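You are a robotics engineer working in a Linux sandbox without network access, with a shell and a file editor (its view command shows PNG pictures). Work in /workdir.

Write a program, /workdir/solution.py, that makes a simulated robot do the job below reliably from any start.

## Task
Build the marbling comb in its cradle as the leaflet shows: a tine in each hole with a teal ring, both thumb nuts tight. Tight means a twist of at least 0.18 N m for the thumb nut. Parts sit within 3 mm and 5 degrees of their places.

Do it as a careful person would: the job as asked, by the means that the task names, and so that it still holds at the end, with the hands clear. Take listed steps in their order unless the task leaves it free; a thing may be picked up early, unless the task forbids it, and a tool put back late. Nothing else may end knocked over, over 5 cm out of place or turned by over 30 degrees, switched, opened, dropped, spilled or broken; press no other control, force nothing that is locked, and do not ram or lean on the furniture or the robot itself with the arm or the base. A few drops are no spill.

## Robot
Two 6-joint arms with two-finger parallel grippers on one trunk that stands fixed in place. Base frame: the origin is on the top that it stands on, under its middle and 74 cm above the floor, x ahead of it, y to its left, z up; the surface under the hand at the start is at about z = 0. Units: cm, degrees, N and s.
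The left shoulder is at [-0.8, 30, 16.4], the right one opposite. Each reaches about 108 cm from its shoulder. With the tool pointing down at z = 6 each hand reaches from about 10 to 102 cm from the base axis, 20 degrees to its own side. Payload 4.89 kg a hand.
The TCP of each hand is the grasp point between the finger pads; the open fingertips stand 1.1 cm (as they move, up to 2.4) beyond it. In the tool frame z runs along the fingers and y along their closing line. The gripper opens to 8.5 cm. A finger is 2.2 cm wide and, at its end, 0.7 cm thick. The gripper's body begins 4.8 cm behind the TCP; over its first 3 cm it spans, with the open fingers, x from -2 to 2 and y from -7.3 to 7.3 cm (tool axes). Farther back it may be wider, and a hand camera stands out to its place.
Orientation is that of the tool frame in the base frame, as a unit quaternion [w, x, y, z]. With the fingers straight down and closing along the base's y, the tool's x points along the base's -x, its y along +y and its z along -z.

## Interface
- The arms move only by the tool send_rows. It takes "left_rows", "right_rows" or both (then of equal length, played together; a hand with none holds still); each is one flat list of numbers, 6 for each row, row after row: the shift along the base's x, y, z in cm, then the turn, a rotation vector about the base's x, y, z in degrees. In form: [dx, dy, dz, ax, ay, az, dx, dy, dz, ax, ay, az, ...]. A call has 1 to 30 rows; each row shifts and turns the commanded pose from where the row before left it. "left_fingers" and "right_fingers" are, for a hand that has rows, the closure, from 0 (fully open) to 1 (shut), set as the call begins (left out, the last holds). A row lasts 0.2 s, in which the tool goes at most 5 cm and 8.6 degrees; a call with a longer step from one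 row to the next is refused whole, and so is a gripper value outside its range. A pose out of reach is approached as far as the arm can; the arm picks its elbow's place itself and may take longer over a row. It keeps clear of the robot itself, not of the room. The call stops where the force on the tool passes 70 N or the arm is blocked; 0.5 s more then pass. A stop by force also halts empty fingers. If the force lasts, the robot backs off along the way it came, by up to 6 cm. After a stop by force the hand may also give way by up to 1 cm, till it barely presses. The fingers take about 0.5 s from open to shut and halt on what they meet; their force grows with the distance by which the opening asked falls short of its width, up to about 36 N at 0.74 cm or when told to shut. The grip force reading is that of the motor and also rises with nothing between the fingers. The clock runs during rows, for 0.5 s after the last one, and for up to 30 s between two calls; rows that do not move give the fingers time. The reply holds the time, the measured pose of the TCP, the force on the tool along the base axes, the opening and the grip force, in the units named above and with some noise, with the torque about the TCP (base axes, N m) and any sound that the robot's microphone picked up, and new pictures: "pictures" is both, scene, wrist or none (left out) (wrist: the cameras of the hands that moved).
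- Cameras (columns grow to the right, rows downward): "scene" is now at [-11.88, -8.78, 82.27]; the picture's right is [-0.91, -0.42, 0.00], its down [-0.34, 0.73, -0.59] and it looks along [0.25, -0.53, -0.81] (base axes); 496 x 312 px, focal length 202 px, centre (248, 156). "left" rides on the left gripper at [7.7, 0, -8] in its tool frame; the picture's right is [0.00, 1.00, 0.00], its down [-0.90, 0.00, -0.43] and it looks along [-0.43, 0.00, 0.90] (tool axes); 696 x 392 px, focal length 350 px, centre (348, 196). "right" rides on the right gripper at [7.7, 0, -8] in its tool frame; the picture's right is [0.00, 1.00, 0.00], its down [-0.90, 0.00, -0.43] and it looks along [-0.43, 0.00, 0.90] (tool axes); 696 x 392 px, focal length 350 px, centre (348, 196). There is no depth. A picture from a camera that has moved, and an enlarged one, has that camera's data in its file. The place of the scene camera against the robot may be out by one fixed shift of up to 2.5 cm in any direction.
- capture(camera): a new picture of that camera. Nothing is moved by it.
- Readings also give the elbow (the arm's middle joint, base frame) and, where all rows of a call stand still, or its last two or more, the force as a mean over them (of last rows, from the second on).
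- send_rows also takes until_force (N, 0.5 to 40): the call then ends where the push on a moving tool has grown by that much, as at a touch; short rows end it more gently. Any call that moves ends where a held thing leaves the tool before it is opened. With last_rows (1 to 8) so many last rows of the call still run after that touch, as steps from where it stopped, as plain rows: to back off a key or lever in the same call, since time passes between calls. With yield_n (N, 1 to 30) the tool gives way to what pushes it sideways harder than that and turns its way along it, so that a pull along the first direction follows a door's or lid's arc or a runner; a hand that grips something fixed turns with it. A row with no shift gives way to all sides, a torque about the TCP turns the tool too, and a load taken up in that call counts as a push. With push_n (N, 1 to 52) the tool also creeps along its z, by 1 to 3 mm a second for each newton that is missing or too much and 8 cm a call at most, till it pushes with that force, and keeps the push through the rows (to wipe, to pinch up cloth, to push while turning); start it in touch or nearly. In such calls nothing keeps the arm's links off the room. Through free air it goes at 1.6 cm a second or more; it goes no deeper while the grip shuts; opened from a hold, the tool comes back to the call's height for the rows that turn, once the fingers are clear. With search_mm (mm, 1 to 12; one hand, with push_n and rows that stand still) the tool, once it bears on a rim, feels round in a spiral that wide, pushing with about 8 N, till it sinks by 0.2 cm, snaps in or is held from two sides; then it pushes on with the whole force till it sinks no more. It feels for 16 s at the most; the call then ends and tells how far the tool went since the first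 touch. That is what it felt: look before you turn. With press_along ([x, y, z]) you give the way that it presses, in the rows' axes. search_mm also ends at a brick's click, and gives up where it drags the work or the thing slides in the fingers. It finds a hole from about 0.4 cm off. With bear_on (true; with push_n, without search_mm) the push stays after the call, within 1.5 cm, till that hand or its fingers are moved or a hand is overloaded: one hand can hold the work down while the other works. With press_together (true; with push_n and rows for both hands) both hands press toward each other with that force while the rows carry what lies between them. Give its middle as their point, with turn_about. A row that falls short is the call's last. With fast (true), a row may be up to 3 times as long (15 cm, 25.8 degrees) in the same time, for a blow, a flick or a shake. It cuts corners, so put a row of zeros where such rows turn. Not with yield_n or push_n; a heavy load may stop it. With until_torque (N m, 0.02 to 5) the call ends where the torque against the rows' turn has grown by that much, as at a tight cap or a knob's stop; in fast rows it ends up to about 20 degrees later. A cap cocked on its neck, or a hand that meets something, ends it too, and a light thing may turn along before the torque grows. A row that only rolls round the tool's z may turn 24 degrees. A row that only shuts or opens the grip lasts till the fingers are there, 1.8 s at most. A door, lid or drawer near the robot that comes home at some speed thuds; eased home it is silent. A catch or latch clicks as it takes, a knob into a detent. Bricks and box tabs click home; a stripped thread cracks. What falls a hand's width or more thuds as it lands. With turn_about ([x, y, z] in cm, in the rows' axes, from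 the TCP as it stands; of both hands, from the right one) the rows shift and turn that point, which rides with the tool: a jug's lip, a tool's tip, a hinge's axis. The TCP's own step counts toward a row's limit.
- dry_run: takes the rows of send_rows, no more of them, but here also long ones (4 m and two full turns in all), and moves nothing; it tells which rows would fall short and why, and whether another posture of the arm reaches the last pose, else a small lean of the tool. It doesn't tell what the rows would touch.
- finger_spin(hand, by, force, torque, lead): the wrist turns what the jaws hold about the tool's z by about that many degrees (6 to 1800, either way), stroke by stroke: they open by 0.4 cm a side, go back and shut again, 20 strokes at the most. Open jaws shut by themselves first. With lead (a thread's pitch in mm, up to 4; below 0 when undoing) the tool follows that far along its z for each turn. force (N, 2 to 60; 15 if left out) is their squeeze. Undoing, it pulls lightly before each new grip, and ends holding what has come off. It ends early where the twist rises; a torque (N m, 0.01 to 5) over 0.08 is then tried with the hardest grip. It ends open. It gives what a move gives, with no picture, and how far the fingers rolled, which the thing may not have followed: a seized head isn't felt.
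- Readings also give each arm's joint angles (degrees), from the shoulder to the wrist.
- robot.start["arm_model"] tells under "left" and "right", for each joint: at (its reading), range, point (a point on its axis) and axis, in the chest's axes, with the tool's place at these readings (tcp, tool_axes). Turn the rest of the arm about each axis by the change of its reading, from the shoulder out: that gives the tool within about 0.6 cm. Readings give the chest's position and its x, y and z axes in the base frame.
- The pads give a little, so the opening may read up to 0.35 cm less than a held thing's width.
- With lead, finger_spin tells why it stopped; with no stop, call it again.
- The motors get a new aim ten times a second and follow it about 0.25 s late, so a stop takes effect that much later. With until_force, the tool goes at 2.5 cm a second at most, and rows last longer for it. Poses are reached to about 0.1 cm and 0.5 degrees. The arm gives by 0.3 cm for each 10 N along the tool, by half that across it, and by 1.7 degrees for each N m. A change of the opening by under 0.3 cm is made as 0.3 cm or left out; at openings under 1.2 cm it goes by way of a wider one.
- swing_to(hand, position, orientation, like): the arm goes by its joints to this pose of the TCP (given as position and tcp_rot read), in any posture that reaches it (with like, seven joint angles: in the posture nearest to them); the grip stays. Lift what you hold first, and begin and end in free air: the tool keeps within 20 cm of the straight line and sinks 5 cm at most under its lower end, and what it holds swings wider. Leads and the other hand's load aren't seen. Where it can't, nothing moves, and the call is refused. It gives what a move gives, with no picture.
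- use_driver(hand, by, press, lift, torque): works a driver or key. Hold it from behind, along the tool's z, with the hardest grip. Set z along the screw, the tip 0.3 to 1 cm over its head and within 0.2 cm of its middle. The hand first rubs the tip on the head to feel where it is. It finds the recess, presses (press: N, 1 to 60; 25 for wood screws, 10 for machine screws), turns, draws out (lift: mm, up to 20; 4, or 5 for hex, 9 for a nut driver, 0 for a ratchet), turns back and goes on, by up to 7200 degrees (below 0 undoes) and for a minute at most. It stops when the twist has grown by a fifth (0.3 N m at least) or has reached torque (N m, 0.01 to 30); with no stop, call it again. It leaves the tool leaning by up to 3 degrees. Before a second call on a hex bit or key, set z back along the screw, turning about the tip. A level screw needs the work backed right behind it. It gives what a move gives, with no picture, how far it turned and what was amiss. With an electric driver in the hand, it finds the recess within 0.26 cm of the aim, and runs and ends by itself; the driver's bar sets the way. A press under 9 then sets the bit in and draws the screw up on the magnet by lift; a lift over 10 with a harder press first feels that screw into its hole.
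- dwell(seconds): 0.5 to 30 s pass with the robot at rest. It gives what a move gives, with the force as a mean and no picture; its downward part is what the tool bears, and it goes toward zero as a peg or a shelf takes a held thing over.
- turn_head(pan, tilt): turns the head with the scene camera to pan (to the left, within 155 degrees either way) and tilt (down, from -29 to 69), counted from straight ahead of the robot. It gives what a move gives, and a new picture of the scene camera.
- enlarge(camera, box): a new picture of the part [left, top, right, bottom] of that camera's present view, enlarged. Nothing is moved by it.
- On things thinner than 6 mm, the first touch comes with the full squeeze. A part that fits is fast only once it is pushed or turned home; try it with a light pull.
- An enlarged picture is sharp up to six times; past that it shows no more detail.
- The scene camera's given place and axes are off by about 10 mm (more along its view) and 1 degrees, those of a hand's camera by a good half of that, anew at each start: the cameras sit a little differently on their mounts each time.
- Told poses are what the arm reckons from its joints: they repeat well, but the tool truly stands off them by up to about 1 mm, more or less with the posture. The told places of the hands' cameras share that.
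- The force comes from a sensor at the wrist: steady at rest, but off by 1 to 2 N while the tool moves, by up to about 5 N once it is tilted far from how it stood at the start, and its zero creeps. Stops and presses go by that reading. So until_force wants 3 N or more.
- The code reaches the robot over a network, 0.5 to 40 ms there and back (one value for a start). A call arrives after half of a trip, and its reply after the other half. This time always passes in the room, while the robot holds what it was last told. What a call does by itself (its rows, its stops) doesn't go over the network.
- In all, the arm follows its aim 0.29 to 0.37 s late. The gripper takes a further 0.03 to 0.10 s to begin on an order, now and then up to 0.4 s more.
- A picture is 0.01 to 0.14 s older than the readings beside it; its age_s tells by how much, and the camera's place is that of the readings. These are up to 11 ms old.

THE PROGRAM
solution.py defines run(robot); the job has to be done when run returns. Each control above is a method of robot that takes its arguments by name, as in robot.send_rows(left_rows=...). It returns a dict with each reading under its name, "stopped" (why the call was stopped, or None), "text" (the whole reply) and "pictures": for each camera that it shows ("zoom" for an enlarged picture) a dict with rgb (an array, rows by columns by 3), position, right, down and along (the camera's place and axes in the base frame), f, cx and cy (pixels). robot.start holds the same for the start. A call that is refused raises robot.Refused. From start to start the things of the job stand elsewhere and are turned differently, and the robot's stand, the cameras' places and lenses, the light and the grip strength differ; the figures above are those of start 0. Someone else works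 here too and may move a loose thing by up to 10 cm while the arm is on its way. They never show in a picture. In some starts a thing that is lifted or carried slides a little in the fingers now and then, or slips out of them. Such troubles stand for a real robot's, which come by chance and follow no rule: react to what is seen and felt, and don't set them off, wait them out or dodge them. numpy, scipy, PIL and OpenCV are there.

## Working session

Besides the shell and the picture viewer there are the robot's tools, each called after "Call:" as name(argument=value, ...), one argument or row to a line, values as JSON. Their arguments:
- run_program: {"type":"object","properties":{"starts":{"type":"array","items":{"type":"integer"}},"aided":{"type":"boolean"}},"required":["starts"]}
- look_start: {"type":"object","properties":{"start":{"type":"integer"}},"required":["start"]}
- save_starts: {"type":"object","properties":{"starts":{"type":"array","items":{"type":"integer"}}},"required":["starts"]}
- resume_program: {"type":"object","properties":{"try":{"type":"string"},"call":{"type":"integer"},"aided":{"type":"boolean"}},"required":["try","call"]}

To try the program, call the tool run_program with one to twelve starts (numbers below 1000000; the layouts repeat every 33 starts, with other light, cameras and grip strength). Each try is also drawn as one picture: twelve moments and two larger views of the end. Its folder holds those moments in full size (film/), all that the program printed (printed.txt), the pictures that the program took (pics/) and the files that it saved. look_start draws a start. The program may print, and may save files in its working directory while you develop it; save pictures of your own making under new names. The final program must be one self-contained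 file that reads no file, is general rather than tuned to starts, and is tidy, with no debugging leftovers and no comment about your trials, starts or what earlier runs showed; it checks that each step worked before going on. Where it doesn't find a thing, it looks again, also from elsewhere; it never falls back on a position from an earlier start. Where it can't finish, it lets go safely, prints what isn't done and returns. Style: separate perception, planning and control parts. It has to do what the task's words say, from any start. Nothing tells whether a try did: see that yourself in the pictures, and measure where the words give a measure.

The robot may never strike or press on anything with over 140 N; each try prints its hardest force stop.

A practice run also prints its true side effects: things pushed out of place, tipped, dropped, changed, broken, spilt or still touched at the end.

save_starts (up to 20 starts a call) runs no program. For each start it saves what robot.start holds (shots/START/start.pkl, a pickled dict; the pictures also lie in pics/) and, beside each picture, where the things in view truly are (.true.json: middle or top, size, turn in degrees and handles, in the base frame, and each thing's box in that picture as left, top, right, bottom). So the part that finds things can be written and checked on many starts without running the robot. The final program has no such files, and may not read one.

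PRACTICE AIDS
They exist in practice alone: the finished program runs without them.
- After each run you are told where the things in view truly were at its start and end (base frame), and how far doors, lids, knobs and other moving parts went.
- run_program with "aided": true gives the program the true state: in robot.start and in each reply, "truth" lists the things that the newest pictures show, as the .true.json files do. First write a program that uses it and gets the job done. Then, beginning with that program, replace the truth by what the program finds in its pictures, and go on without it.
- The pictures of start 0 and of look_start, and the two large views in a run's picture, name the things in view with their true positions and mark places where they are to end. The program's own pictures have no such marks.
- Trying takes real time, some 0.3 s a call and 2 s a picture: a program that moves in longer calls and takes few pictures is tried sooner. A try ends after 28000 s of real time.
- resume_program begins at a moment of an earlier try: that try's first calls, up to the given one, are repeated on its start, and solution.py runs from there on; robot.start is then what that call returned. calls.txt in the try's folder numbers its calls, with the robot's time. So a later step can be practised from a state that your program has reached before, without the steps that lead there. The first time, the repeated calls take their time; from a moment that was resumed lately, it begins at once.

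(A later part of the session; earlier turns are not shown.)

```bash
cd /workdir/dev; cat parts/70_job*
```

```text
# =============================================================================
# Job
# =============================================================================

TABLE = dots(np.arange(-8, 81, 4), np.arange(-108, 109, 4), 0)  # where things are looked for
PROBES = 0.16 * np.array([(0, 0), (1, 0), (-1, 0), (0, 1), (0, -1), (2, 0), (-2, 0), (1, 1), (-1, -1), (1, -1), (-1, 1),
                          (3, 0), (-3, 0)])  # where a part is offered, in turn: along the pads and across them
RUN_DOWN = NUT_DOWN + 0.4 * PITCH  # so far a nut turns freely
WANTED_TWIST, LEAST_TWIST = 0.35, 0.22  # a nut is turned up to the one; the other has to do if the fingers slip
HOLDING_TWIST = 0.15  # so much a tight nut bears when it is tried the other way


class Mover:
    """Brings the arms to postures, one at a time, by planned routes that the robot has confirmed."""

    def __init__(self, body, planner):
        self.body, self.planner = body, planner

    def go(self, rig, joints, then=()):
        """Tells whether there was a way to the posture, and on through the further poses."""
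        route = self.planner.route(rig, joints)
        if route is None or not self.body.can_follow(rig.side, route, then):
            print("   no way", route is None, self.body.state["text"][:250] if route is not None else joints.round())
            return False
        self.body.travel(rig.side, route)
        return True

    def empty(self, side):
        return Rig(side, self.body.opening(side))

    def park(self, side):
        rest = self.planner.rest.get(side)
        return rest is None or swing(self.body.joints(side), rest) < 3 or self.go(self.empty(side), rest)

    def prepare(self, side, opening=None):
        """Gets the other arm out of this one's way, and sets this one's fingers."""
        if not (self.park(OTHER[side]) or self.park(side) and self.park(OTHER[side])):
            raise Failure(f"the {OTHER[side]} arm finds no way to its rest")
        if opening and abs(self.body.opening(side) - opening) > 0.3:
            self.body.set_fingers(side, opening)

    def look_at(self, points, distance, weights=None, sides=SIDES, unlike=()):
        weights = np.ones(len(points)) if weights is None else weights
        for farther in (1.0, 1.35, 1.8):
            for side, joints in self.planner.viewpoints(sides, points, weights, farther * distance, unlike)[:12]:
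                self.prepare(side)
                if self.go(self.empty(side), joints):
                    return self.body.look(side)
        raise Failure("no camera can be brought to the place")


class Scout:
    """Finds the things and keeps the world true to the pictures."""

    def __init__(self, body, world, mover):
        self.body, self.world, self.mover = body, world, mover
        self.examined = None  # the thing that a search has just found

    def likely_places(self):
        """Weights for the table's points: high before the hands, low far from them."""
        middle = np.mean([self.body.robot.start[side + "_position"] for side in SIDES], 0) * [0, 1, 0] + [28, 0, 0]
        weights = np.exp(-norm((TABLE - middle) / [32, 48, 1]) ** 4) + 0.02 * np.exp(-norm(TABLE - middle) / 60)
        return weights * np.all([norm(TABLE - arm.foot) > 9 for arm in ARMS.values()], 0)

    def survey(self):
        """Looks about till every part is found; then finds the cameras' mounts from closer looks."""
        stock, weights, followed = Stock(), self.likely_places(), []
        views = [self.body.look(side) for side in SIDES]
        for _ in range(16):
            for view in views:
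                stock.add(view)
                self.world.things = stock.things()
                weights[view.sees(TABLE, self.world.boxes()) & (norm(TABLE - origin(view.pose)) < 75)] *= 0.15
            if len(self.world.things) == sum(WANTED.values()):
                break
            for box in self.world.boxes():
                weights[box.distance(TABLE) < 1] = 0
            hints = [hint for hint in stock.hints() if all(norm(hint[0] - done) > 3 for done in followed)]
            if hints and len(stock.views) > 3 + 2 * len(followed):
                followed.append(hints[0][0])
                views = [self.mover.look_at(hints[0], 42)]
            else:
                views = [self.mover.look_at(TABLE, 50, weights)]
        else:
            raise Failure("not all parts were found")
        stock.calibrate(self.body.mounts)
        self.mover.planner.choose_rests()
        for side in sorted(SIDES, key=lambda side: side != views[-1].side):
            self.calibrate(stock, side)
        self.world.bare = stock.bare_table()
        for holder in self.world.all(HOLDER):
            self.world.things += [Thing(TINE, seat.local, holder) for seat in holder_seats(holder)]

    def calibrate(self, stock, side):
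        things = [thing for thing in self.world.things if thing.kind.period == 180]
        points = [carry(thing.pose, oblong(*2 * thing.kind.boxes[0].half[:2], 2)) for thing in things]
        weights = np.repeat([3.0 if thing.kind is SPINE else 1.0 for thing in things], 4)
        views = []
        while len(views) < 5:
            views.append(self.mover.look_at(np.concatenate(points), 30, weights, [side], views))
            stock.add(views[-1])
            self.world.things = stock.things()
            doubt = stock.calibrate(self.body.mounts)[side]
            print("   mount", side, self.body.mounts[side].round(2), round(doubt, 3))
            if len(views) > 1 and doubt < 0.05:
                return

    def others(self, thing):
        return self.world.boxes(but=[thing])

    def confirm(self, thing, view):
        """Fits a thing that stands loose anew, and fails if it is no longer about there."""
        before, found = thing.pose, refit(view, thing.kind, thing.pose, self.others(thing))
        if found is None and thing is self.examined:
            return
        if found is None:
            self.world.lose(thing, thing.middle())
        else:
            thing.put(found)
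        if found is None or not same_place(thing.kind, before, found, 1.0):
            raise Moved(f"the {thing.kind.name} is not where it was")

    def as_seen(self, views, seat, guess, boxes=()):
        """The seat's pose by these pictures of its base, which takes out their camera's own small errors."""
        if seat.base is None:
            return guess
        base = fit(views, seat.base.kind, guess @ inverse(seat.local), 0.3, NEARLY_KNOWN,
                   self.others(seat.base) + list(boxes), seat.local @ shift(z=seat.depth))
        print("   base", round(base.shown, 2), round(base.in_view, 2), step_between(guess, base.pose @ seat.local).round(2))
        return base.pose @ seat.local if base.shown > 0.5 else guess

    def sits(self, part, view):
        """Whether the picture shows the part where the world has it."""
        pose = self.as_seen([view], Seat(part.base, part.local), part.pose)
        if part.base is None:
            found = refit(view, part.kind, pose, self.others(part))
            print("   lies", found is not None and step_between(pose, found).round(2))
            part.put(pose if found is None else found)
            return found is not None
        if part.kind is TINE:
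            return shows_tine(view, pose, self.others(part))
        found = fit([view], part.kind, pose, 0.5, ANY_WAY * (1 if part.kind.period else 0.2), self.others(part))
        ends = [(x * part.kind.size * 0.8, 0, 0) for x in (-1, 1)] if part.kind.period else [(0, 0, 0.7)]
        off = carry(found.pose, ends) - carry(pose, ends)
        print("   seated", round(found.shown, 2), round(found.in_view, 2), step_between(pose, found.pose).round(2), off.round(2).ravel())
        return found.shown > 0.55 and norm(off).max() < 0.75 and np.abs(off[:, 2]).max() < 0.4

    def inspect(self, parts):
        """Those of the parts that do not show in their seats, from any of three sides."""
        points, views = np.concatenate([carry(part.pose, part.kind.solids[0].corners) for part in parts]), []
        while parts and len(views) < 3:
            views.append(self.mover.look_at(points, 26, unlike=views))
            parts = [part for part in parts if not self.sits(part, views[-1])]
        return parts

    def read_rings(self, spine):
        points, views = carry(spine.pose, vec(*np.transpose(HOLES), SPINE_TOP)), []
        while len(views) < 4:
            views.append(self.mover.look_at(points, 24, unlike=views))
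            found = fit(views[-1:], SPINE, spine.pose, 0.4, NEARLY_KNOWN, self.others(spine))
            if holes := ringed_holes(views[-1], Thing(SPINE, found.pose)):
                return holes
        raise Failure("the rings could not be read")

    def find(self, part, seats, near):
        """Finds a part whose place is in doubt: near that point, in one of the seats or else lying about."""
        self.world.lose(part, near)
        for supposed in [Thing(part.kind, seat.local, seat.base) for seat in seats
                         if seat.base and norm((origin(seat.pose) - near)[:2]) < 6]:
            points = carry(supposed.pose, part.kind.solids[0].corners)
            with self.world.supposing(added=[supposed]):
                sits = self.sits(supposed, self.mover.look_at(points, 24))
            if sits:
                self.world.place(part, supposed.base, supposed.local)
                break
        self.search()

    def search(self):
        """Finds the lost things again."""
        for thing, near in list(self.world.lost.items()):
            with self.world.supposing(without=[other for other in self.world.things if other.base is thing]):
                pose = self.hunt(thing.kind, near)
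            self.world.place(thing, None, pose)
            self.examined = thing

    def hunt(self, kind, near):
        """Looks round that point and then farther off; the weaker a lead, the later it is followed."""
        cells, boxes = near * [1, 1, 0] + dots(*[np.arange(-45, 46, 2.5)] * 2, 0.6), self.world.boxes()
        gaps = [box.distance(cells) for box in boxes] + [norm(cells - arm.foot) - 7 for arm in ARMS.values()]
        cells = cells[np.min(gaps, 0) > 0.3]
        weights, views, pool, refuted = np.exp(-norm((cells - near)[:, :2]) / 9), [], [], []
        for least in np.linspace(0.72, 0.35, 20):
            views = views[-1:] + [self.mover.look_at(cells, 30 + kind.size, weights, unlike=views[-1:])]
            weights[views[-1].sees(cells, boxes) & (norm(cells - origin(views[-1].pose)) < 48 + kind.size)] *= 0.2
            pool += [(score - norm(kind.middle(guess) - near) / 200, guess)
                     for guess, score in leads(views[-1], kind, self.world.things)]
            for score, guess in sorted(pool, key=lambda lead: -lead[0]):
                if score > least and all(norm(kind.middle(guess) - place) > 2 for place in refuted):
                    print("   lead", kind.middle(guess).round(1), round(score, 2))
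                    if (pose := self.examine(kind, guess)) is not None:
                        return pose
                    refuted.append(kind.middle(guess))
        raise Failure(f"the {kind.name} was not found again")

    def examine(self, kind, guess):
        """The pose of a thing that lies about there, if close pictures from two or three sides show one."""
        views, close_ups = [], []
        while len(views) < 3:
            points = kind.corners(guess)[::5]
            try:
                views.append(self.mover.look_at(points, 21 + kind.size / 2, unlike=views))
            except Failure:
                return None
            close_ups.append(self.body.magnify(views[-1].side, views[-1], np.concatenate([points - 1, points + 1])))
            if len(views) > 1 and (pose := locate(views, close_ups, kind, guess, self.world.boxes())) is not None:
                print("   located", kind.middle(pose).round(2), round(tilt_of(pose), 1))
                return None if all(in_conflict(kind, pose, view, self.world.things) for view in views) else pose
            again = [lead for lead in leads(views[-1], kind, self.world.things)
                     if norm(kind.middle(lead[0]) - kind.middle(guess)) < 2 + kind.size / 3]
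            if not again and len(views) > 1:
                return None
            guess = max(again, key=lambda lead: lead[1], default=[guess])[0]
        return None


class Carrier:
    """Takes parts and puts them in their seats."""

    def __init__(self, body, world, planner, mover, scout):
        self.body, self.world, self.planner, self.mover, self.scout = body, world, planner, mover, scout

    def bring(self, part, seat):
        """Gets the part into the seat, by way of a stop-over if need be."""
        patience = STOP_OVER_COST
        for _ in range(8):
            if self.world.occupant(seat) is part:
                return
            if self.carry(part, self.planner.options(part, seat, patience)):
                patience = np.inf
        raise Failure(f"the {part.kind.name} could not be put in its place")

    def carry(self, part, moves):
        """Makes the first of the moves that the robot can make, and tells whether it went as planned.

        If not, the part is left lying and the world knows where.
        """
        for move in moves:
            if self.approach(part, move):
                break
            self.planner.failed.append((part, move))
        else:
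            raise Failure(f"no hand can carry the {part.kind.name}")
        print(f"{self.body.state['time']:.0f} carry", part.kind.name, move.side, part.kind.holds.index(move.hold), round(move.cost, 1), origin(part.pose).round(1), origin(move.seat.pose).round(1))
        rig, source = Rig(move.side, move.hold.width, move.hold), Seat(part.base, part.local)
        try:
            self.take(part, rig, move.grip)
            self.put(part, rig, move.seat)
            self.let_go(rig)
        except Failure as failure:
            print(f"Trying again, as {failure}.")
            if not isinstance(failure, (Dropped, Moved)):
                self.planner.failed.append((part, move))
            self.recover(part, rig, [move.seat, source])
            return False
        if not self.scout.sits(part, self.body.look(rig.side)):
            self.scout.find(part, [Seat(part.base, part.local)], part.middle())
        return True

    def recover(self, part, rig, seats):
        """Empties the hand and finds the part, which may have fallen into one of the seats."""
        if self.body.holds(rig.side, rig.hold):
            self.put_away(part, rig)
        near = origin(self.body.pose(rig.side))
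        self.let_go(rig)
        if part in self.world.things:
            self.scout.search()
            seats, near = [Seat(part.base, part.local)], part.middle()
        self.scout.find(part, seats, near)

    def put_away(self, part, rig):
        """Sets the held part down in a free place on the table, lying at rest or else as it was taken."""
< truncated lines 282-308 >
...tool @ shift(z=-STAND_OFF)),
                                     [tool, shift(z=lift_for(part)) @ tool])
            print("   put not confirmed", route is None, self.body.state["text"][:250])
        return False

    def take(self, part, rig, grip):
        body, side, kind = self.body, rig.side, part.kind
        for back in (5.0, 0.0):
            view = body.look(side)
            self.scout.confirm(part.base or part, view)
            pose = self.scout.as_seen([view], Seat(part.base, part.local), part.pose)
            if kind is TINE and part.base and shows_tine(view, pose, self.scout.others(part)) is False:
                raise Failure("the tine did not show in its holder")
            tool = pose @ grip
            touched = body.glide(side, tool @ shift(z=-back), 0.3, **({} if back else {"until_force": 7}))
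            if touched and norm(origin(body.pose(side)) - origin(tool)) > 0.3:
                raise Failure(f"the fingers met something on their way to the {kind.name}")
        self.scout.examined = None
        body.settle(side, shift(z=0.12) @ body.pose(side) if touched else tool)
        body.set_fingers(side, 0)
        if not body.holds(side, rig.hold):
            raise Failure(f"the fingers missed the {kind.name}")
        rig.held = inverse(body.pose(side)) @ pose
        self.world.lose(part, part.middle())
        body.glide(side, shift(z=lift_for(part)) @ body.pose(side), 0.25)

    def sight(self, rig, seat=None, seat_pose=None):
        """Looks where the part sits in the fingers; given a seat, also gives where that is."""
        body, side, kind = self.body, rig.side, rig.kind
        if not body.holds(side, rig.hold):
            raise Dropped(f"the {kind.name} slipped from the {side} hand")
        if not rig.hold.usual:
            return seat_pose
        views, tool = [body.look(side)], body.pose(side)
        if not kind.period:
            points = [kind.corners(tool @ rig.held)] + ([carry(seat_pose, circle(1.2, seat.depth))] if seat else [])
            views.append(body.magnify(side, views[0], np.concatenate(points)))
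        found = fit_held(views[-1], kind, tool, rig.held)
        print("   held", round(found.shown, 2), round(found.in_view, 2), (step_between(rig.held, inverse(tool) @ found.pose)).round(2))
        if found.shown > 0.5:
            rig.held = inverse(tool) @ found.pose
        return self.scout.as_seen(views, seat, seat_pose, Thing(kind, tool @ rig.held).boxes()) if seat else seat_pose

    def hover(self, rig, seat):
        """Brings the held part over its seat; gives its turn and fall there, and the seat's pose as seen."""
        arm = ARMS[rig.side]
        for turned, fall in self.planner.puts(rig, seat)[:8]:
            down = shift(z=fall) @ seat.pose @ turned
            over = shift(z=seat.depth + HOVER) @ down
            beside = [shift(z=4) @ over @ shift(y=y) for y in (6, -6) if rig.kind.period and seat.base]
            beside.sort(key=lambda pose: -self.planner.room(rig, arm.joints(pose @ inverse(rig.held)))[0])
            for first in beside + [over]:
                tools = np.array([first, over, down]) @ inverse(rig.held)
                joints = arm.joints(tools[0])
                if (self.planner.room(rig, joints) >= CLOSE).all() and self.mover.go(rig, joints, tools[1:]):
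                    return turned, fall, self.sight(rig, seat, seat.pose)
        raise Failure(f"the {rig.kind.name} cannot be brought over its place")

    def put(self, part, rig, seat):
        """Lowers the held part into the seat; if it meets an edge, it is offered again a little to the side."""
        body, side, kind = self.body, rig.side, rig.kind
        self.sight(rig)
        turned, fall, target = self.hover(rig, seat)
        entry = seat.depth - fall
        for along, across in PROBES if seat.depth else PROBES[:1]:
            closing = unit(body.pose(side)[:3, 1] * [1, 1, 0])
            probe = shift(*(along * np.cross(closing, UP) + across * closing + fall * UP))
            for _ in range(3):
                tool = probe @ target @ turned @ inverse(rig.held)
                body.settle(side, shift(z=entry + 1.5) @ tool)
                target = self.sight(rig, None if kind.period else seat, target)
                tool, before = probe @ target @ turned @ inverse(rig.held), tool
                if norm(origin(tool @ rig.held) - origin(before @ rig.held)) < 0.15:
                    break
            body.settle(side, shift(z=entry + 1.5) @ tool)
            press = 0.0 if fall else 0.15
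            short = body.lower(side, shift(z=-press) @ tool, entry + press, kind.touch) - press
            print("   lowered", along, across, round(short, 2), body.wrench(side)[0])
            if short < (max(0.3, entry / 2, entry - 1.2) if seat.depth else 1.2):
                break
            body.glide(side, shift(z=1.5) @ body.pose(side), 0.3)
        else:
            raise Failure(f"the {kind.name} does not go into its place")
        if kind is TINE and not seat.base:  # it rolls at the least push, so it is to come to rest between the pads
            body.set_fingers(side, rig.hold.width + 0.45)
            body.call("dwell", seconds=1.5)
        self.world.place(part, seat.base, seat.local @ turned if kind.period else seat.local)


class Tightener:
    """Screws the nuts down in strokes, turning the hand about the stud."""

    def __init__(self, body, world, planner, mover):
        self.body, self.world, self.planner, self.mover = body, world, planner, mover

    def approach(self, nut, stroke):
        self.mover.prepare(stroke.side, NUT.holds[0].opening)
        angles = stroke.arc * np.array([4, 3, 2, 1, 0, 2, 4, 5, 6, 7, 8]) / 8
        tools = shift(*origin(nut.pose)) @ turn(z=-angles) @ stroke.grip
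        stand_off = ARMS[stroke.side].joints(tools[0] @ shift(z=-STAND_OFF))
        return self.mover.go(self.mover.empty(stroke.side), stand_off, tools)

    @contextmanager
    def at(self, seat):
        """Brings a hand to the nut on that stud, and takes it away again afterwards."""
        body, nut = self.body, self.world.occupant(seat)
        stroke = next((stroke for stroke in self.planner.strokes(seat)[:12] if self.approach(nut, stroke)), None)
        if stroke is None:
            raise Failure("no hand can turn the nut")
        side = stroke.side
        print(f"{body.state['time']:.0f} screw", side, stroke.arc, round(stroke.cost, 1))
        view = body.magnify(side, body.look(side), carry(nut.pose, circle(2.0, 0.7)))
        found = fit([view], NUT, nut.pose, 0.3, NEARLY_KNOWN, self.world.boxes(but=[nut]))
        print("   nut", round(found.shown, 2), step_between(nut.pose, found.pose).round(2))
        crank = Crank(body, stroke, nut, origin(found.pose if found.shown > 0.6 else nut.pose)[:2])
        try:
            if body.glide(side, crank.tool(crank.angle), 0.3, until_force=8):
                raise Failure("the fingers met something on their way to the nut")
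            yield crank
        finally:
            crank.let_go()
            middle = shift(z=max(body.pose(side)[2, 3] - crank.tool(0)[2, 3], 0)) @ crank.tool(stroke.arc / 2)
            body.glide(side, middle)
            body.glide(side, middle @ shift(z=-STAND_OFF), 0.3)

    @staticmethod
    def spin(crank):
        """Spins the nut down to just over the bar, in whole strokes."""
        while (left := FACE * np.round((crank.nut.local[2, 3] - RUN_DOWN) / PITCH * 360 / FACE)) > 0:
            crank.take_hold()
            crank.turn_to(min(crank.arc, left))

    @staticmethod
    def wind(crank, arc):
        """Turns the nut on till it takes the wanted twist, or till the pads ride over its corners twice running."""
        twists, slips = [0.0, 0.0], 0
        for _ in range(int(6 * 360 / arc)):
            crank.take_hold()
            first, openings = len(twists), [crank.body.opening(crank.side)]
            for twist in crank.steps(arc, STEP):
                twists.append(twist)
                openings.append(crank.body.opening(crank.side))
                if np.mean(twists[-3:]) >= WANTED_TWIST:
                    print("   wound", np.round(twists[first:], 2), openings)
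                    return
            print("   steps", np.round(twists[first:], 2), openings)
            slips = slips + 1 if np.ptp(openings) > 0.09 and max(twists[first:]) >= LEAST_TWIST else 0
            if slips == 2:
                return
        raise Failure("the nut does not get tight")

    @staticmethod
    def holds(crank, arc):
        """Whether the nut resists being undone; one that is only jammed on a tipped bar does not."""
        crank.take_hold(arc)
        twists = [0.0]
        for twist in crank.steps(0, 0.6 * STEP):
            twists.append(twist)
            if -np.mean(twists[-2:]) >= HOLDING_TWIST:
                print("   holds", np.round(twists, 2))
                return True
        print("   holds not", np.round(twists, 2))
        return False

    def run_down(self, seat):
        with self.at(seat) as crank:
            self.spin(crank)

    def tighten(self, seat):
        """Tells whether the nut, turned as far as it goes, also holds."""
        with self.at(seat) as crank:
            self.spin(crank)
            arc = min(crank.arc, FACE)
            crank.tare(arc)
            self.wind(crank, arc)
            holds = self.holds(crank, arc)
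            self.wind(crank, arc)
            crank.nut.local = shift(z=NUT_DOWN - crank.nut.local[2, 3]) @ crank.nut.local
            return holds

    def slacken(self, seat):
        with self.at(seat) as crank:
            for _ in range(2):
                crank.take_hold(min(crank.arc, FACE))
                crank.turn_to(0)


class Job:
    def __init__(self, robot):
        self.body, self.world = Body(robot), World()
        self.planner = Planner(self.body, self.world)
        self.mover = Mover(self.body, self.planner)
        self.scout = Scout(self.body, self.world, self.mover)
        self.carrier = Carrier(self.body, self.world, self.planner, self.mover, self.scout)
        self.tightener = Tightener(self.body, self.world, self.planner, self.mover)
        self.holes = None

    @property
    def spine(self):
        return self.world.all(SPINE)[0]

    def fetch_far_parts(self):
        """The comb will stand in the way of an arm's shoulder; parts out of reach by then are fetched first."""
        cradle = self.world.all(CRADLE)[0]
        spine = Thing(SPINE, spine_seat(cradle).local, cradle)
        bar = Thing(BAR, bar_seat(spine).local, spine)
        nuts = [Thing(NUT, seat.local, spine) for seat in nut_seats(spine)]
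        for part in self.world.all(BAR):
            self.fetch(part, [bar_seat(spine)], [spine])
        for part in self.world.all(NUT):
            self.fetch(part, nut_seats(spine), [spine, bar], nuts)
        for part in self.world.all(TINE):
            self.fetch(part, tine_seats(spine, [HOLES[0], HOLES[-1]]), [spine])

    def fetch(self, part, seats, built, its_like=()):
        """Sees to it that the part can be taken to the seats, once those parts and its like are built in."""
        fetched = False
        for _ in range(6):
            with self.world.supposing_built([*built, *its_like]), self.world.supposing(without=self.world.all(TINE)):
                if self.planner.can_take(part) and (fetched or self.planner.in_reach(part.middle())):
                    return
            moves = self.planner.stop_overs(part, seats, built) or self.planner.rescues(part, seats, built)
            if not moves:
                return
            fetched = self.carrier.carry(part, moves)

    def fill(self, seats, kind):
        """Puts a part of that kind into each of the spine's seats that is empty."""
        while empty := [seat for seat in seats if not self.world.occupant(seat)]:
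            loose = [part for part in self.world.all(kind) if part.base is not self.spine]
            self.carrier.bring(*self.planner.pairs(loose, empty)[0])

    def seat_spine(self):
        self.carrier.bring(self.spine, spine_seat(self.world.all(CRADLE)[0]))

    def set_tines(self):
        self.holes = self.holes or self.scout.read_rings(self.spine)
        seats = tine_seats(self.spine, self.holes)
        if len(seats) > len(self.world.all(TINE)):
            raise Failure("there are more rings than tines")
        self.fill(seats, TINE)
        if astray := self.scout.inspect([self.world.occupant(seat) for seat in seats]):
            self.world.lose(astray[0], astray[0].middle())
            raise Failure("a tine was not in its hole")

    def lay_bar(self):
        self.carrier.bring(self.world.all(BAR)[0], bar_seat(self.spine))

    def studs(self):
        """The nuts' seats, first the one at which a hand has the least room."""
        return sorted(nut_seats(self.spine),
                      key=lambda seat: -min([stroke.cost for stroke in self.planner.strokes(seat)], default=0))

    def start_nuts(self):
        """The easy nut goes down to just over the bar, so that the other one cannot tip it."""
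        studs = self.studs()
        self.fill(studs, NUT)
        self.tightener.run_down(studs[1])

    def tighten_nuts(self):
        """A nut that does not hold is jammed by the other one, through the bar; that one is eased for a while."""
        studs = self.studs()
        loose, easings = list(studs), 0
        while loose:
            if self.tightener.tighten(loose[0]) or easings == 2:
                del loose[0]
            else:
                loose[1:], easings = [seat for seat in studs if seat is not loose[0]], easings + 1
                self.tightener.slacken(loose[1])
        if astray := self.scout.inspect(self.world.all(BAR) + self.world.all(NUT)):
            raise Failure(f"a {astray[0].kind.name} does not show in its place")

    def steps(self):
        return {"find the parts": self.scout.survey, "fetch the far parts": self.fetch_far_parts,
                "seat the spine": self.seat_spine, "set the tines": self.set_tines, "lay the handle bar": self.lay_bar,
                "start the nuts": self.start_nuts, "tighten the nuts": self.tighten_nuts}

    def succeeds(self, step):
        for _ in range(3):
            try:
                self.scout.search()
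                step()
                return True
            except Failure as failure:
                print(f"A step failed, as {failure}.")
        return False

    def clear_hands(self):
        for side in SIDES * 2:
            try:
                self.mover.park(side)
            except Failure as failure:
                print(f"The {side} arm is not at rest, as {failure}.")


def run(robot):
    job = Job(robot)
    left = job.steps()
    for name, step in job.steps().items():
        if not job.succeeds(step):
            break
        del left[name]
    job.clear_hands()
    print(f"Not done: {', '.join(left)}." if left else "The comb is built and both nuts are tight.")
```

```bash
cd /workdir/dev; sed -n 275,312p parts/70_job.py; cat mk.sh build.sh; cat devhook.py; cat replay.py; cat x_slip.py
```

```text
        if part in self.world.things:
            self.scout.search()
            seats, near = [Seat(part.base, part.local)], part.middle()
        self.scout.find(part, seats, near)

    def put_away(self, part, rig):
        """Sets the held part down in a free place on the table, lying at rest or else as it was taken."""
        near = origin(self.body.pose(rig.side))
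        seats = self.planner.table_seats(part, near) + self.planner.table_seats(part, near, [rig.hold.lie])
        for seat in islice((seat for seat in seats if self.planner.puts(rig, seat)), 4):
            try:
                return self.put(part, rig, seat)
            except Dropped:
                return
            except Failure as failure:
                print(f"Trying elsewhere, as {failure}.")
        tool = self.body.pose(rig.side)
        self.body.glide(rig.side, shift(z=-tool[2, 3]) @ tool, 0.1, until_force=5)

    def let_go(self, rig):
        self.body.set_fingers(rig.side, rig.hold.opening)
        self.body.glide(rig.side, self.body.pose(rig.side) @ shift(z=-STAND_OFF), 0.3)

    def approach(self, part, move):
        """Goes to the stand-off over the part, if the robot confirms both ends of the move."""
        side, seat, arm = move.side, move.seat, ARMS[move.side]
        self.mover.prepare(side, move.hold.opening)
        with self.world.supposing(without=[part]):
            places = self.planner.puts(Rig(side, move.hold.width, move.hold, inverse(move.grip)), seat)[:2]
        for tool in [shift(z=fall) @ seat.pose @ turned @ move.grip for turned, fall in places]:
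            route = self.planner.route(self.mover.empty(side), arm.joints(shift(z=seat.depth + HOVER) @ tool))
            if route is not None and self.body.can_follow(side, route, [tool, tool @ shift(z=-STAND_OFF)]):
                tool = part.pose @ move.grip
                return self.mover.go(self.mover.empty(side), arm.joints(tool @ shift(z=-STAND_OFF)),
                                     [tool, shift(z=lift_for(part)) @ tool])
            print("   put not confirmed", route is None, self.body.state["text"][:250])
        return False

#!/bin/sh
cd /workdir/dev; sh build.sh; (cat sol.py; echo; echo "OPTIONS = dict($1)"; cat hook.py) > ../solution.py; python3 -m py_compile ../solution.py
#!/bin/sh
cat /workdir/dev/parts/*.py > /workdir/dev/sol.py
"""Development only: snapshots of the job's state, cut-short runs, resuming."""
import pickle, numpy as np
class Stop(BaseException): pass
def dump(G, job, extra=()):
    w = job.world; things = list(w.things) + [p for p in extra if p not in w.things]
    for t in list(things):
        if t.base is not None and t.base not in things: things.append(t.base)
    return dict(things=[(t.kind.name, t.local, things.index(t.base) if t.base else None, t in w.things) for t in things],
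                extra=[things.index(p) for p in extra], bare=w.bare, mounts={k: v.copy() for k, v in job.body.mounts.items()},
                rest=job.planner.rest, holes=job.holes, state={k: v for k, v in job.body.state.items() if k not in ('pictures',)})
def restore(G, job, snap):
    K = {k.name: k for k in list(G['WANTED']) + [G['TINE']]}
    things = [G['Thing'](K[n], l) for n, l, b, _ in snap['things']]
    for t, (_, _, b, _) in zip(things, snap['things']): t.base = None if b is None else things[b]
    job.world.things = [t for t, s in zip(things, snap['things']) if s[3]]
    job.world.bare, job.planner.rest, job.holes = snap['bare'], snap['rest'], snap['holes']
    for k, v in snap['mounts'].items(): job.body.mounts[k][:] = v
    return [things[k] for k in snap['extra']]
def install(G, robot, opt):
    Job, Carrier, Scout = G['Job'], G['Carrier'], G['Scout']; box = {}; snaps = {}
    def snap(tag, extra=()):
        snaps[(robot.n, tag)] = dump(G, box['job'], extra); pickle.dump(snaps, open('snaps.pkl', 'wb'))
    init = Job.__init__
    def job_init(self, r): init(self, r); box['job'] = self
    Job.__init__ = job_init
    def wrap(cls, name, before):
        f = getattr(cls, name)
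        def g(self, *a, **k): before(self, *a, **k); return f(self, *a, **k)
        setattr(cls, name, g)
    wrap(Carrier, 'carry', lambda self, part, *a, **k: snap('carry', [part]))
    wrap(G['Tightener'], 'at', lambda self, *a: snap('screw'))
    wrap(Job, 'clear_hands', lambda self: snap('end'))
    def at_find(self, part, seats, near):
        snap('find', [part])
        if opt.get('stop_at_drop') and part not in self.world.things:
            poses = []; pts = np.array(near) * [1, 1, 0] + G['dots']([-10, 0, 10], [-10, 0, 10], 1)
            for _ in range(4):
                v = self.mover.look_at(pts, 32, unlike=poses); poses.append(self.body.pose(v.side))
            raise Stop('dropped ' + part.kind.name + ' near ' + str(np.round(near, 1)))
    wrap(Scout, 'find', at_find)
    if opt.get('no_screw'):
        def stop(self, *a): raise Stop('nuts placed')
        G['Tightener'].run_down = stop
    if opt.get('extra'): exec(open(opt['extra']).read(), dict(G=G, robot=robot, opt=opt, box=box, snap=snap, Stop=Stop, restore=restore, np=np, pickle=pickle))
from plib import *
import pickle, glob
NAMES={'comb spine':SPINE,'comb handle bar':BAR,'thumb nut':NUT,'tine holder':HOLDER,'comb cradle':CRADLE,'comb leaflet':LEAFLET,'comb tine':TINE}
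class Fake:
    def __init__(s,st): s.start=st
def load(run,lo=0,hi=10**6):
    first,log=pickle.load(open(run+'/states.pkl','rb'))
    files=[f[:-4] for f in sorted(glob.glob(run+'/pics/*.png'),key=lambda f:int(f.split('/')[-1].split('_')[0])) if '/000_' not in f]
    calls=[int(l.split()[0]) for l in open(run+'/trace.txt') if l.split()[2:3] in (['capture'],['enlarge']) and l[0]!='#'] if os.path.exists(run+'/trace.txt') else list(range(999))
    body=Body(Fake(first)); views=[]; truth={}
    for (c,cam,st),f,n in zip(log,files,calls):
        if not lo<=n<=hi or (c=='enlarge' and not views): continue
        for t in st.get('truth',[]): truth[(t['name'],round(t['centre'][0]/1.5),round(t['centre'][1]/1.5))]=t
        if cam=='scene': continue
        body.state=st; p=vis0.load(f); v=body.view(cam,p,views[-1].whole if c=='enlarge' else None); v.rgb=p['rgb']; v.name=f.split('/')[-1]; v.side=cam; v.state=st; v.n=n; v.tool=body.pose(cam)
        v.whole=views[-1].whole if c=='enlarge' else v; views.append(v)
    return body,views,list(truth.values())
RUNS=sorted(glob.glob('/workdir/runs/01[56]_start*'),key=lambda r:int(r.split('start')[1]))

def mounts_of(run,body):
    for l in open(run+'/trace.txt'):
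        if l.startswith('##    mount'):
            body.mounts[l.split()[2]][:]=np.array(l[l.index('[')+1:l.index(']')].split(),float)

import devhook
def job_at(run,key=None):
    """A Job restored from a snapshot (the last one if no key)."""
    snaps=pickle.load(open(run+'/snaps.pkl','rb')); key=key or max(snaps); 
    if not isinstance(key,tuple): key=[k for k in snaps if k[0]==key][0]
    s=snaps[key]; job=Job(Fake(s['state'])); extra=devhook.restore(vars(sol),job,s); return job,extra,list(snaps)
# practice only: lets parts go on their way, inside the normal job
C,B,J=G['Carrier'],G['Body'],G['Job']; hover=C.hover; count={}
rng=np.random.default_rng(int(abs(robot.start['left_position'][1]*100+robot.start['right_position'][0]*1000))+opt.get('seed',0))
def my_hover(self,rig,seat):
    body=self.body; name=rig.kind.name.split()[-1]; chance=opt['p'].get(name,0)
    if count.get(name,0)>=opt.get('most',2) or not rig.hold.usual or rng.random()>chance: return hover(self,rig,seat)
    count[name]=count.get(name,0)+1; travel=body.travel
    def cut(side,route,opening=None):
        poses=body.route_poses(side,route); k=max(1,int(len(poses)*min(1,rng.uniform(0,1.15))))
        body.follow(side,poses[:k]); body.follow(side,np.concatenate([poses[k:k+3],poses[:k+3][-1:]]),rig.hold.opening+1)
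        raise G['Dropped'](f'TEST DROP {rig.kind.name} at {body.pose(side)[:3,3].round()}')
    body.travel=cut
    try: return hover(self,rig,seat)
    finally: body.travel=travel
C.hover=my_hover
if opt.get('no_tines'):
    G['BAR_SEAT']=G['SPINE_TOP']; J.set_tines=lambda self:None; fetch=J.fetch
    J.fetch=lambda self,part,*a: None if part.kind is G['TINE'] else fetch(self,part,*a)
    succeeds=J.succeeds
    def go_on(self,step):
        return succeeds(self,step)
    J.succeeds=go_on
```

```bash
cd /workdir/dev; cat final.py; cat ed.py; ls; cat /workdir/runs/043_start330/printed.txt; echo; cat /workdir/runs/043_start331/printed.txt; echo; cat /workdir/runs/043_start339/printed.txt; grep -n "steps\|wound\|holds\|screw\|idle" /workdir/runs/044_start344/trace.txt | tail -40
```

```text
import re,subprocess,ast
subprocess.run(['sh','/workdir/dev/build.sh'])
out=[]
for line in open('/workdir/dev/sol.py').read().split('\n'):
    s=line.strip()
    if s.startswith('print("   ') or re.match(r'print\(f"\{(self\.)?body\.state\[.time.\]',s): continue
    out.append(line)
text='\n'.join(out).rstrip('\n')+'\n'
text=re.sub(r'\n+(def |class |@dataclass|@cache|# ====.*\n# \w.*\n# ====)',lambda m:'\n\n\n'+m.group(1),text)
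text=re.sub(r'(@dataclass(\(eq=False\))?|@cache)\n\n\n',r'\1\n',text)
ast.parse(text)
open('/workdir/solution.py','w').write(text)
print(len(text.split('\n')),'lines; longest',max(map(len,text.split('\n'))))
print([l.strip() for l in text.split('\n') if 'print(' in l])
def sub(p,*pairs):
    p='/workdir/dev/parts/'+p; s=open(p).read()
    for a,b in pairs:
        assert s.count(a)==1,(p,s.count(a),a); s=s.replace(a,b)
    open(p,'w').write(s)
def cut(p,a,b):
    s=open('/workdir/dev/parts/'+p).read(); i=s.index(a); return s[i:s.index(b,i)]
__pycache__
build.sh
capfit.py
capfit2.py
devhook.py
e1.py
e2.py
e3.py
e4.py
e5.py
e6.py
e60.py
e61.py
e62.py
e63.py
e64.py
e65.py
e66.py
e7.py
e70.py
e71.py
e72.py
ed.py
exp_nuts.py
exp_tw.py
final.py
hook.py
kin0.py
meas1.py
meas2.py
mk.sh
parts
parts_bak_036
parts_bak_037
parts_bak_039
parts_bak_042
pics.py
plib.py
probe_an.py
rec.py
replay.py
rows.pkl
scat.py
show.py
sol.py
t.py
t1.py
t10.py
t11.py
t12.py
t13.py
t14.py
t15.py
t16.py
t17.py
t18.py
t19.py
t2.py
t20.py
t21.py
t22.py
t3.py
t30.py
t31.py
t32.py
t33.py
t34.py
t35.py
t36.py
t37.py
t38.py
t39.py
t4.py
t40.py
t41.py
t42.py
t43.py
t44.py
t45.py
t46.py
t46.sh
t47.py
t5.py
t50.py
t51.py
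t52.py
t53.py
t54.py
t55.py
t56.py
t6.py
t7.py
t8.py
t9.py
t_kin.py
vis0.py
x_drop.py
x_slip.py
xb.py
Trying again, as the handle bar is not where it was.
A step failed, as the part slipped from the right hand.
A step failed, as the part slipped from the right hand.
A step failed, as the part slipped from the right hand.
Not done: tighten the nuts.

Trying again, as the part slipped from the right hand.
A step failed, as no hand can carry the tine.
A step failed, as no hand can carry the tine.
A step failed, as no hand can carry the tine.
Not done: set the tines, lay the handle bar, start the nuts, tighten the nuts.

Trying again, as the part slipped from the right hand.
Trying again, as the fingers missed the tine.
Trying again, as the fingers missed the tine.
Trying again, as the fingers missed the tine.
A step failed, as no hand can carry the tine.
A step failed, as no hand can carry the tine.
A step failed, as no hand can carry the tine.
Not done: set the tines, lay the handle bar, start the nuts, tighten the nuts.
937:## 886 screw left 135.0 2.6
1014:## 1114 screw right 45.0 12.6
1217:##    idle [-0.02  0.02  0.05  0.06  0.05  0.09  0.04  0.04  0.02 -0.06 -0.06 -0.09]
1226:##    steps [0.02 0.08 0.07 0.04 0.11 0.11] [2.39, 2.39, 2.39, 2.39, 2.39, 2.39, 2.39]
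1236:##    steps [0.04 0.04 0.04 0.04 0.05 0.06] [2.39, 2.39, 2.39, 2.39, 2.39, 2.39, 2.39]
1246:##    steps [0.04 0.1  0.07 0.02 0.1  0.07] [2.39, 2.39, 2.39, 2.39, 2.39, 2.39, 2.39]
1256:##    steps [0.06 0.08 0.09 0.08 0.16 0.17] [2.44, 2.44, 2.44, 2.44, 2.44, 2.44, 2.44]
1266:##    steps [0.16 0.12 0.25 0.25 0.25 0.23] [2.44, 2.44, 2.44, 2.44, 2.44, 2.48, 2.52]
1276:##    steps [ 0.07  0.13  0.27  0.09 -0.    0.16] [2.56, 2.39, 2.28, 2.24, 2.09, 1.6, 1.36]
1286:##    steps [0.25 0.14 0.24 0.32 0.33 0.04] [2.52, 2.56, 2.32, 2.24, 2.2, 2.2, 1.68]
1296:##    holds [ 0.   -0.1  -0.17 -0.23]
1306:##    steps [0.24 0.07 0.17 0.28 0.27 0.05] [2.48, 2.52, 2.39, 2.28, 2.2, 2.16, 1.72]
1316:##    steps [0.33 0.25 0.07 0.21 0.28 0.02] [2.44, 2.48, 2.52, 2.37, 2.28, 2.2, 1.72]
1325:## 1634 screw left 135.0 2.6
1343:##    idle [ 0.02  0.01 -0.01  0.01 -0.03 -0.05  0.02  0.01  0.    0.    0.03  0.04]
1352:##    steps [0.17 0.26 0.21 0.19 0.21 0.21] [2.39, 2.39, 2.39, 2.39, 2.44, 2.44, 2.52]
1362:##    steps [0.2  0.15 0.09 0.03 0.08 0.26] [2.52, 2.56, 2.6, 2.56, 2.52, 2.44, 2.44]
1368:##    holds [ 0.   -0.14 -0.2 ]
1378:##    steps [ 0.2   0.16  0.11  0.06 -0.04  0.27] [2.48, 2.56, 2.6, 2.6, 2.56, 2.44, 2.44]
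1388:##    steps [0.22 0.19 0.18 0.15 0.06 0.  ] [2.44, 2.52, 2.56, 2.6, 2.6, 2.52, 2.44]
1399:##    steps [0.3  0.23 0.17 0.14 0.1  0.03] [2.44, 2.44, 2.52, 2.56, 2.6, 2.56, 2.52]
1409:##    steps [0.17 0.3  0.27 0.27 0.13 0.08] [2.52, 2.39, 2.48, 2.52, 2.6, 2.6, 2.56]
```

```bash
cd /workdir/dev; cat t56.py; echo ------; cat t52.py; echo -----; cat plib.py | head -60; grep "^##" /workdir/runs/044_start330/trace.txt | tail -30; ls /workdir/runs/044_start330 /workdir/runs/044_start330/pics | tail -30
```

```text
from replay import *
import time
P,C=grips(BAR.holds[0])
for g,c in zip(P,C): print(f"lean {np.degrees(np.arctan2(g[0,2],-g[2,2])):.0f} x {g[0,3]:.1f} cost {c:.1f}",end=' | ')
print([len(grips(h)[0]) for h in SPINE.holds])
for r in sys.argv[1:]:
    job,extra,keys=job_at('/workdir/runs/'+r); w,p=job.world,job.planner
    t=w.all(SPINE)[0]
    print(r,desc(t.pose),[(s[0],k,int(np.isfinite(p.takes(t,s,h)).sum()),p.takes(t,s,h).min().round(1)) for s in SIDES for k,h in enumerate(SPINE.holds)])
    t0=time.time(); m=list(p.options(t,spine_seat(w.all(CRADLE)[0]),8)); print(len(m),[(x.side,SPINE.holds.index(x.hold),round(x.cost,1),origin(x.seat.pose).round()) for x in m[:3]],time.time()-t0)
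------
# coverage of fallen tines
from replay import *
import time
rng=np.random.default_rng(1); res=[]
for r in sys.argv[2:]:
    run='/workdir/runs/'+r; snaps=pickle.load(open(run+'/snaps.pkl','rb'))
    keys=[k for k,s in sorted(snaps.items()) if k[1]=='carry' and s['things'][s['extra'][0]][0]=='tine' and any(n=='spine' and b is not None for n,_,b,_ in s['things'])]
    for trial in range(int(sys.argv[1])):
        job,(part,),_=job_at(run,keys[rng.integers(len(keys))]); w,p=job.world,job.planner
        a,b=part.middle(),origin(w.all(SPINE)[0].pose)+[0,rng.uniform(-7.5,7.5),0]
        w.lose(part,a); boxes=w.boxes()
        def gap(pose):
            P=carry(pose,[(0,0,z) for z in (0.1,1,2,3,4,5.3)]); R=np.array([.1,.2,.2,.2,.2,.6])
            return min(min((bx.distance(P)-R).min() for bx in boxes),(norm((P-ARMS['right'].foot)[:,:2])-R-7.6).min(),(norm(P[:,:2])-R-4.5).min())
        while True:
            c=a+(b-a)*min(1,rng.uniform(-.1,1.3))+rng.normal(size=3)*5; pose=flat(*c[:2],rng.uniform(0,360))@LYING
            if gap(pose)>0: break
        tip=origin(pose); way=rng.choice([-1,1])
        for k in range(int(rng.uniform(0,120))):
            q=shift(*tip)@turn(z=way*1.5)@shift(*-tip)@pose
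            if gap(q)<0: break
            pose=q
        w.place(part,None,pose)
        ok=[k for k,h in enumerate(TINE.holds) if any(np.isfinite(p.takes(part,s,h)).any() for s in SIDES)]
        res.append(ok)
        if not ok: print(r,'head',part.middle().round(1)[:2],'tip',origin(pose).round(1)[:2],'gap',round(gap(pose),2),'cradle',origin(w.all(CRADLE)[0].pose).round()[1],flush=True)
print(len(res),'none',np.mean([not o for o in res]),'first hold',[np.mean([o[:1]==[k] for o in res]).round(2) for k in range(len(TINE.holds))])
-----
import sys, importlib, os, subprocess
sys.path.insert(0,'/workdir/dev')
import numpy as np, cv2
np.set_printoptions(suppress=True,linewidth=170,precision=3)
import vis0
from sol import *
import sol
NOLINKS=Capsules.of([((6,-42,0),(6,-42,17),6.5)])
def mkview(path,mount=None,opening=8.5,whole=None,links=NOLINKS):
    p=vis0.load(path); mount=np.zeros(6) if mount is None else mount
    v=View('left' if 'left' in path else 'right',p,mount,[],links,whole); tool=v.told@inverse(CAMERA); v.fingers=[b.moved(tool) for b in finger_boxes(opening)]
    v.rgb=p['rgb']; v.name=path.split('/')[-1]; v.tool=tool; return v
def draw(view,traces=(),scale=2,img=None):
    if img is None: img=cv2.resize(view.rgb[...,::-1],None,fx=scale,fy=scale,interpolation=cv2.INTER_CUBIC).copy()
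    for t,pose in traces:
        P=view.project(carry(pose,t.points))
        for p,q,f in zip(P,t.pixels,t.found):
            cv2.circle(img,tuple(np.round(((p+.5)*scale-.5)*16).astype(int).tolist()),12,(0,255,0) if f else (0,0,255),-1,cv2.LINE_AA,4)
            if f: cv2.line(img,tuple(np.round(((p+.5)*scale-.5)*16).astype(int).tolist()),tuple(np.round(((q+.5)*scale-.5)*16).astype(int).tolist()),(255,0,255),1,cv2.LINE_AA,4)
    return img
def desc(pose): return f"({pose[0,3]:.2f},{pose[1,3]:.2f},{pose[2,3]:.2f}) yaw {yaw_of(pose):.2f} tilt {tilt_of(pose):.1f}"
def sheet(ims,cols,out='/workdir/pics/m.png'):
    h=max(i.shape[0] for i in ims); w=max(i.shape[1] for i in ims); o=[]
    for i in ims:
        c=np.zeros((h,w,3),np.uint8); c[:i.shape[0],:i.shape[1]]=i; o.append(c)
    while len(o)%cols: o.append(np.zeros((h,w,3),np.uint8))
    cv2.imwrite(out,np.vstack([np.hstack(o[k:k+cols]) for k in range(0,len(o),cols)]))
##    tine shown [1.   1.   0.   0.   0.95]
##    refit tine 1.0 1.0 [ 0.01 -0.05 -0.    0.   -0.    0.38]
##    held 0.72 0.91 [ 0.07 -0.1   0.1   1.05  4.58 -1.01]
##    held 0.89 0.92 [-0.02  0.06  0.02 -0.39 -0.06  0.44]
##    base 1.0 0.23 [ 0.08  0.07  0.    0.03 -0.21  0.05]
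##    held 0.87 0.86 [-0.01 -0.    0.01 -0.18 -0.04  0.21]
##    base 1.0 0.28 [ 0.    0.01  0.05 -0.02  0.01  0.03]
##    lowered 0.0 0.0 3.34 [ 2.6 -3.7  2.7]
##    held 0.85 0.87 [ 0.03  0.01 -0.02  0.    0.28  0.  ]
##    base 1.0 0.26 [ 0.    0.   -0.04  0.   -0.03  0.  ]
##    lowered 0.16 0.0 1.6 [ 1.6 -3.3  0.6]
##    base 1.0 0.59 [ 0.02  0.08  0.01 -0.02  0.05  0.14]
##    tine? 0.69 0.98 0.17
## 582 carry tine right 0 3.9 [ 29.7 -15.2   0.1] [ 19.6 -44.5   1.4]
##    tine shown [0.99 1.   0.   0.   1.  ]
##    refit tine 0.99 1.0 [-0.03 -0.03 -0.   -0.    0.    0.19]
##    tine shown [1. 1. 0. 0. 1.]
##    refit tine 1.0 1.0 [ 0.01  0.03 -0.    0.    0.   -0.32]
##    held 0.91 0.85 [ 0.06  0.06 -0.03 -0.73  0.66  0.49]
##    held 0.99 0.88 [ 0.01  0.03 -0.01 -0.02  0.13  0.01]
##    base 1.0 0.64 [ 0.07  0.05  0.01 -0.06 -0.05  0.01]
##    held 0.99 0.88 [ 0.01 -0.02 -0.01 -0.01  0.23  0.  ]
##    base 1.0 0.69 [-0.01  0.01  0.01  0.03 -0.03 -0.02]
##    lowered 0.0 0.0 0.05 [ 0.7  0.  -0.1]
##    base 1.0 0.71 [ 0.03  0.01  0.01 -0.11 -0.02  0.15]
##    tine? 0.79 0.92 0.26
## A step failed, as no hand can carry the tine.
## A step failed, as no hand can carry the tine.
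## Not done: set the tines, lay the handle bar, start the nuts, tighten the nuts.
## END 621.2 cpu 94
444_zoom.json
444_zoom.png
448_left.json
448_left.png
449_zoom.json
449_zoom.png
458_left.json
458_left.png
459_zoom.json
459_zoom.png
467_left.json
467_left.png
473_right.json
473_right.png
475_right.json
475_right.png
482_right.json
482_right.png
483_zoom.json
483_zoom.png
487_right.json
487_right.png
488_zoom.json
488_zoom.png
490_right.json
490_right.png
491_zoom.json
491_zoom.png
498_right.json
498_right.png
```

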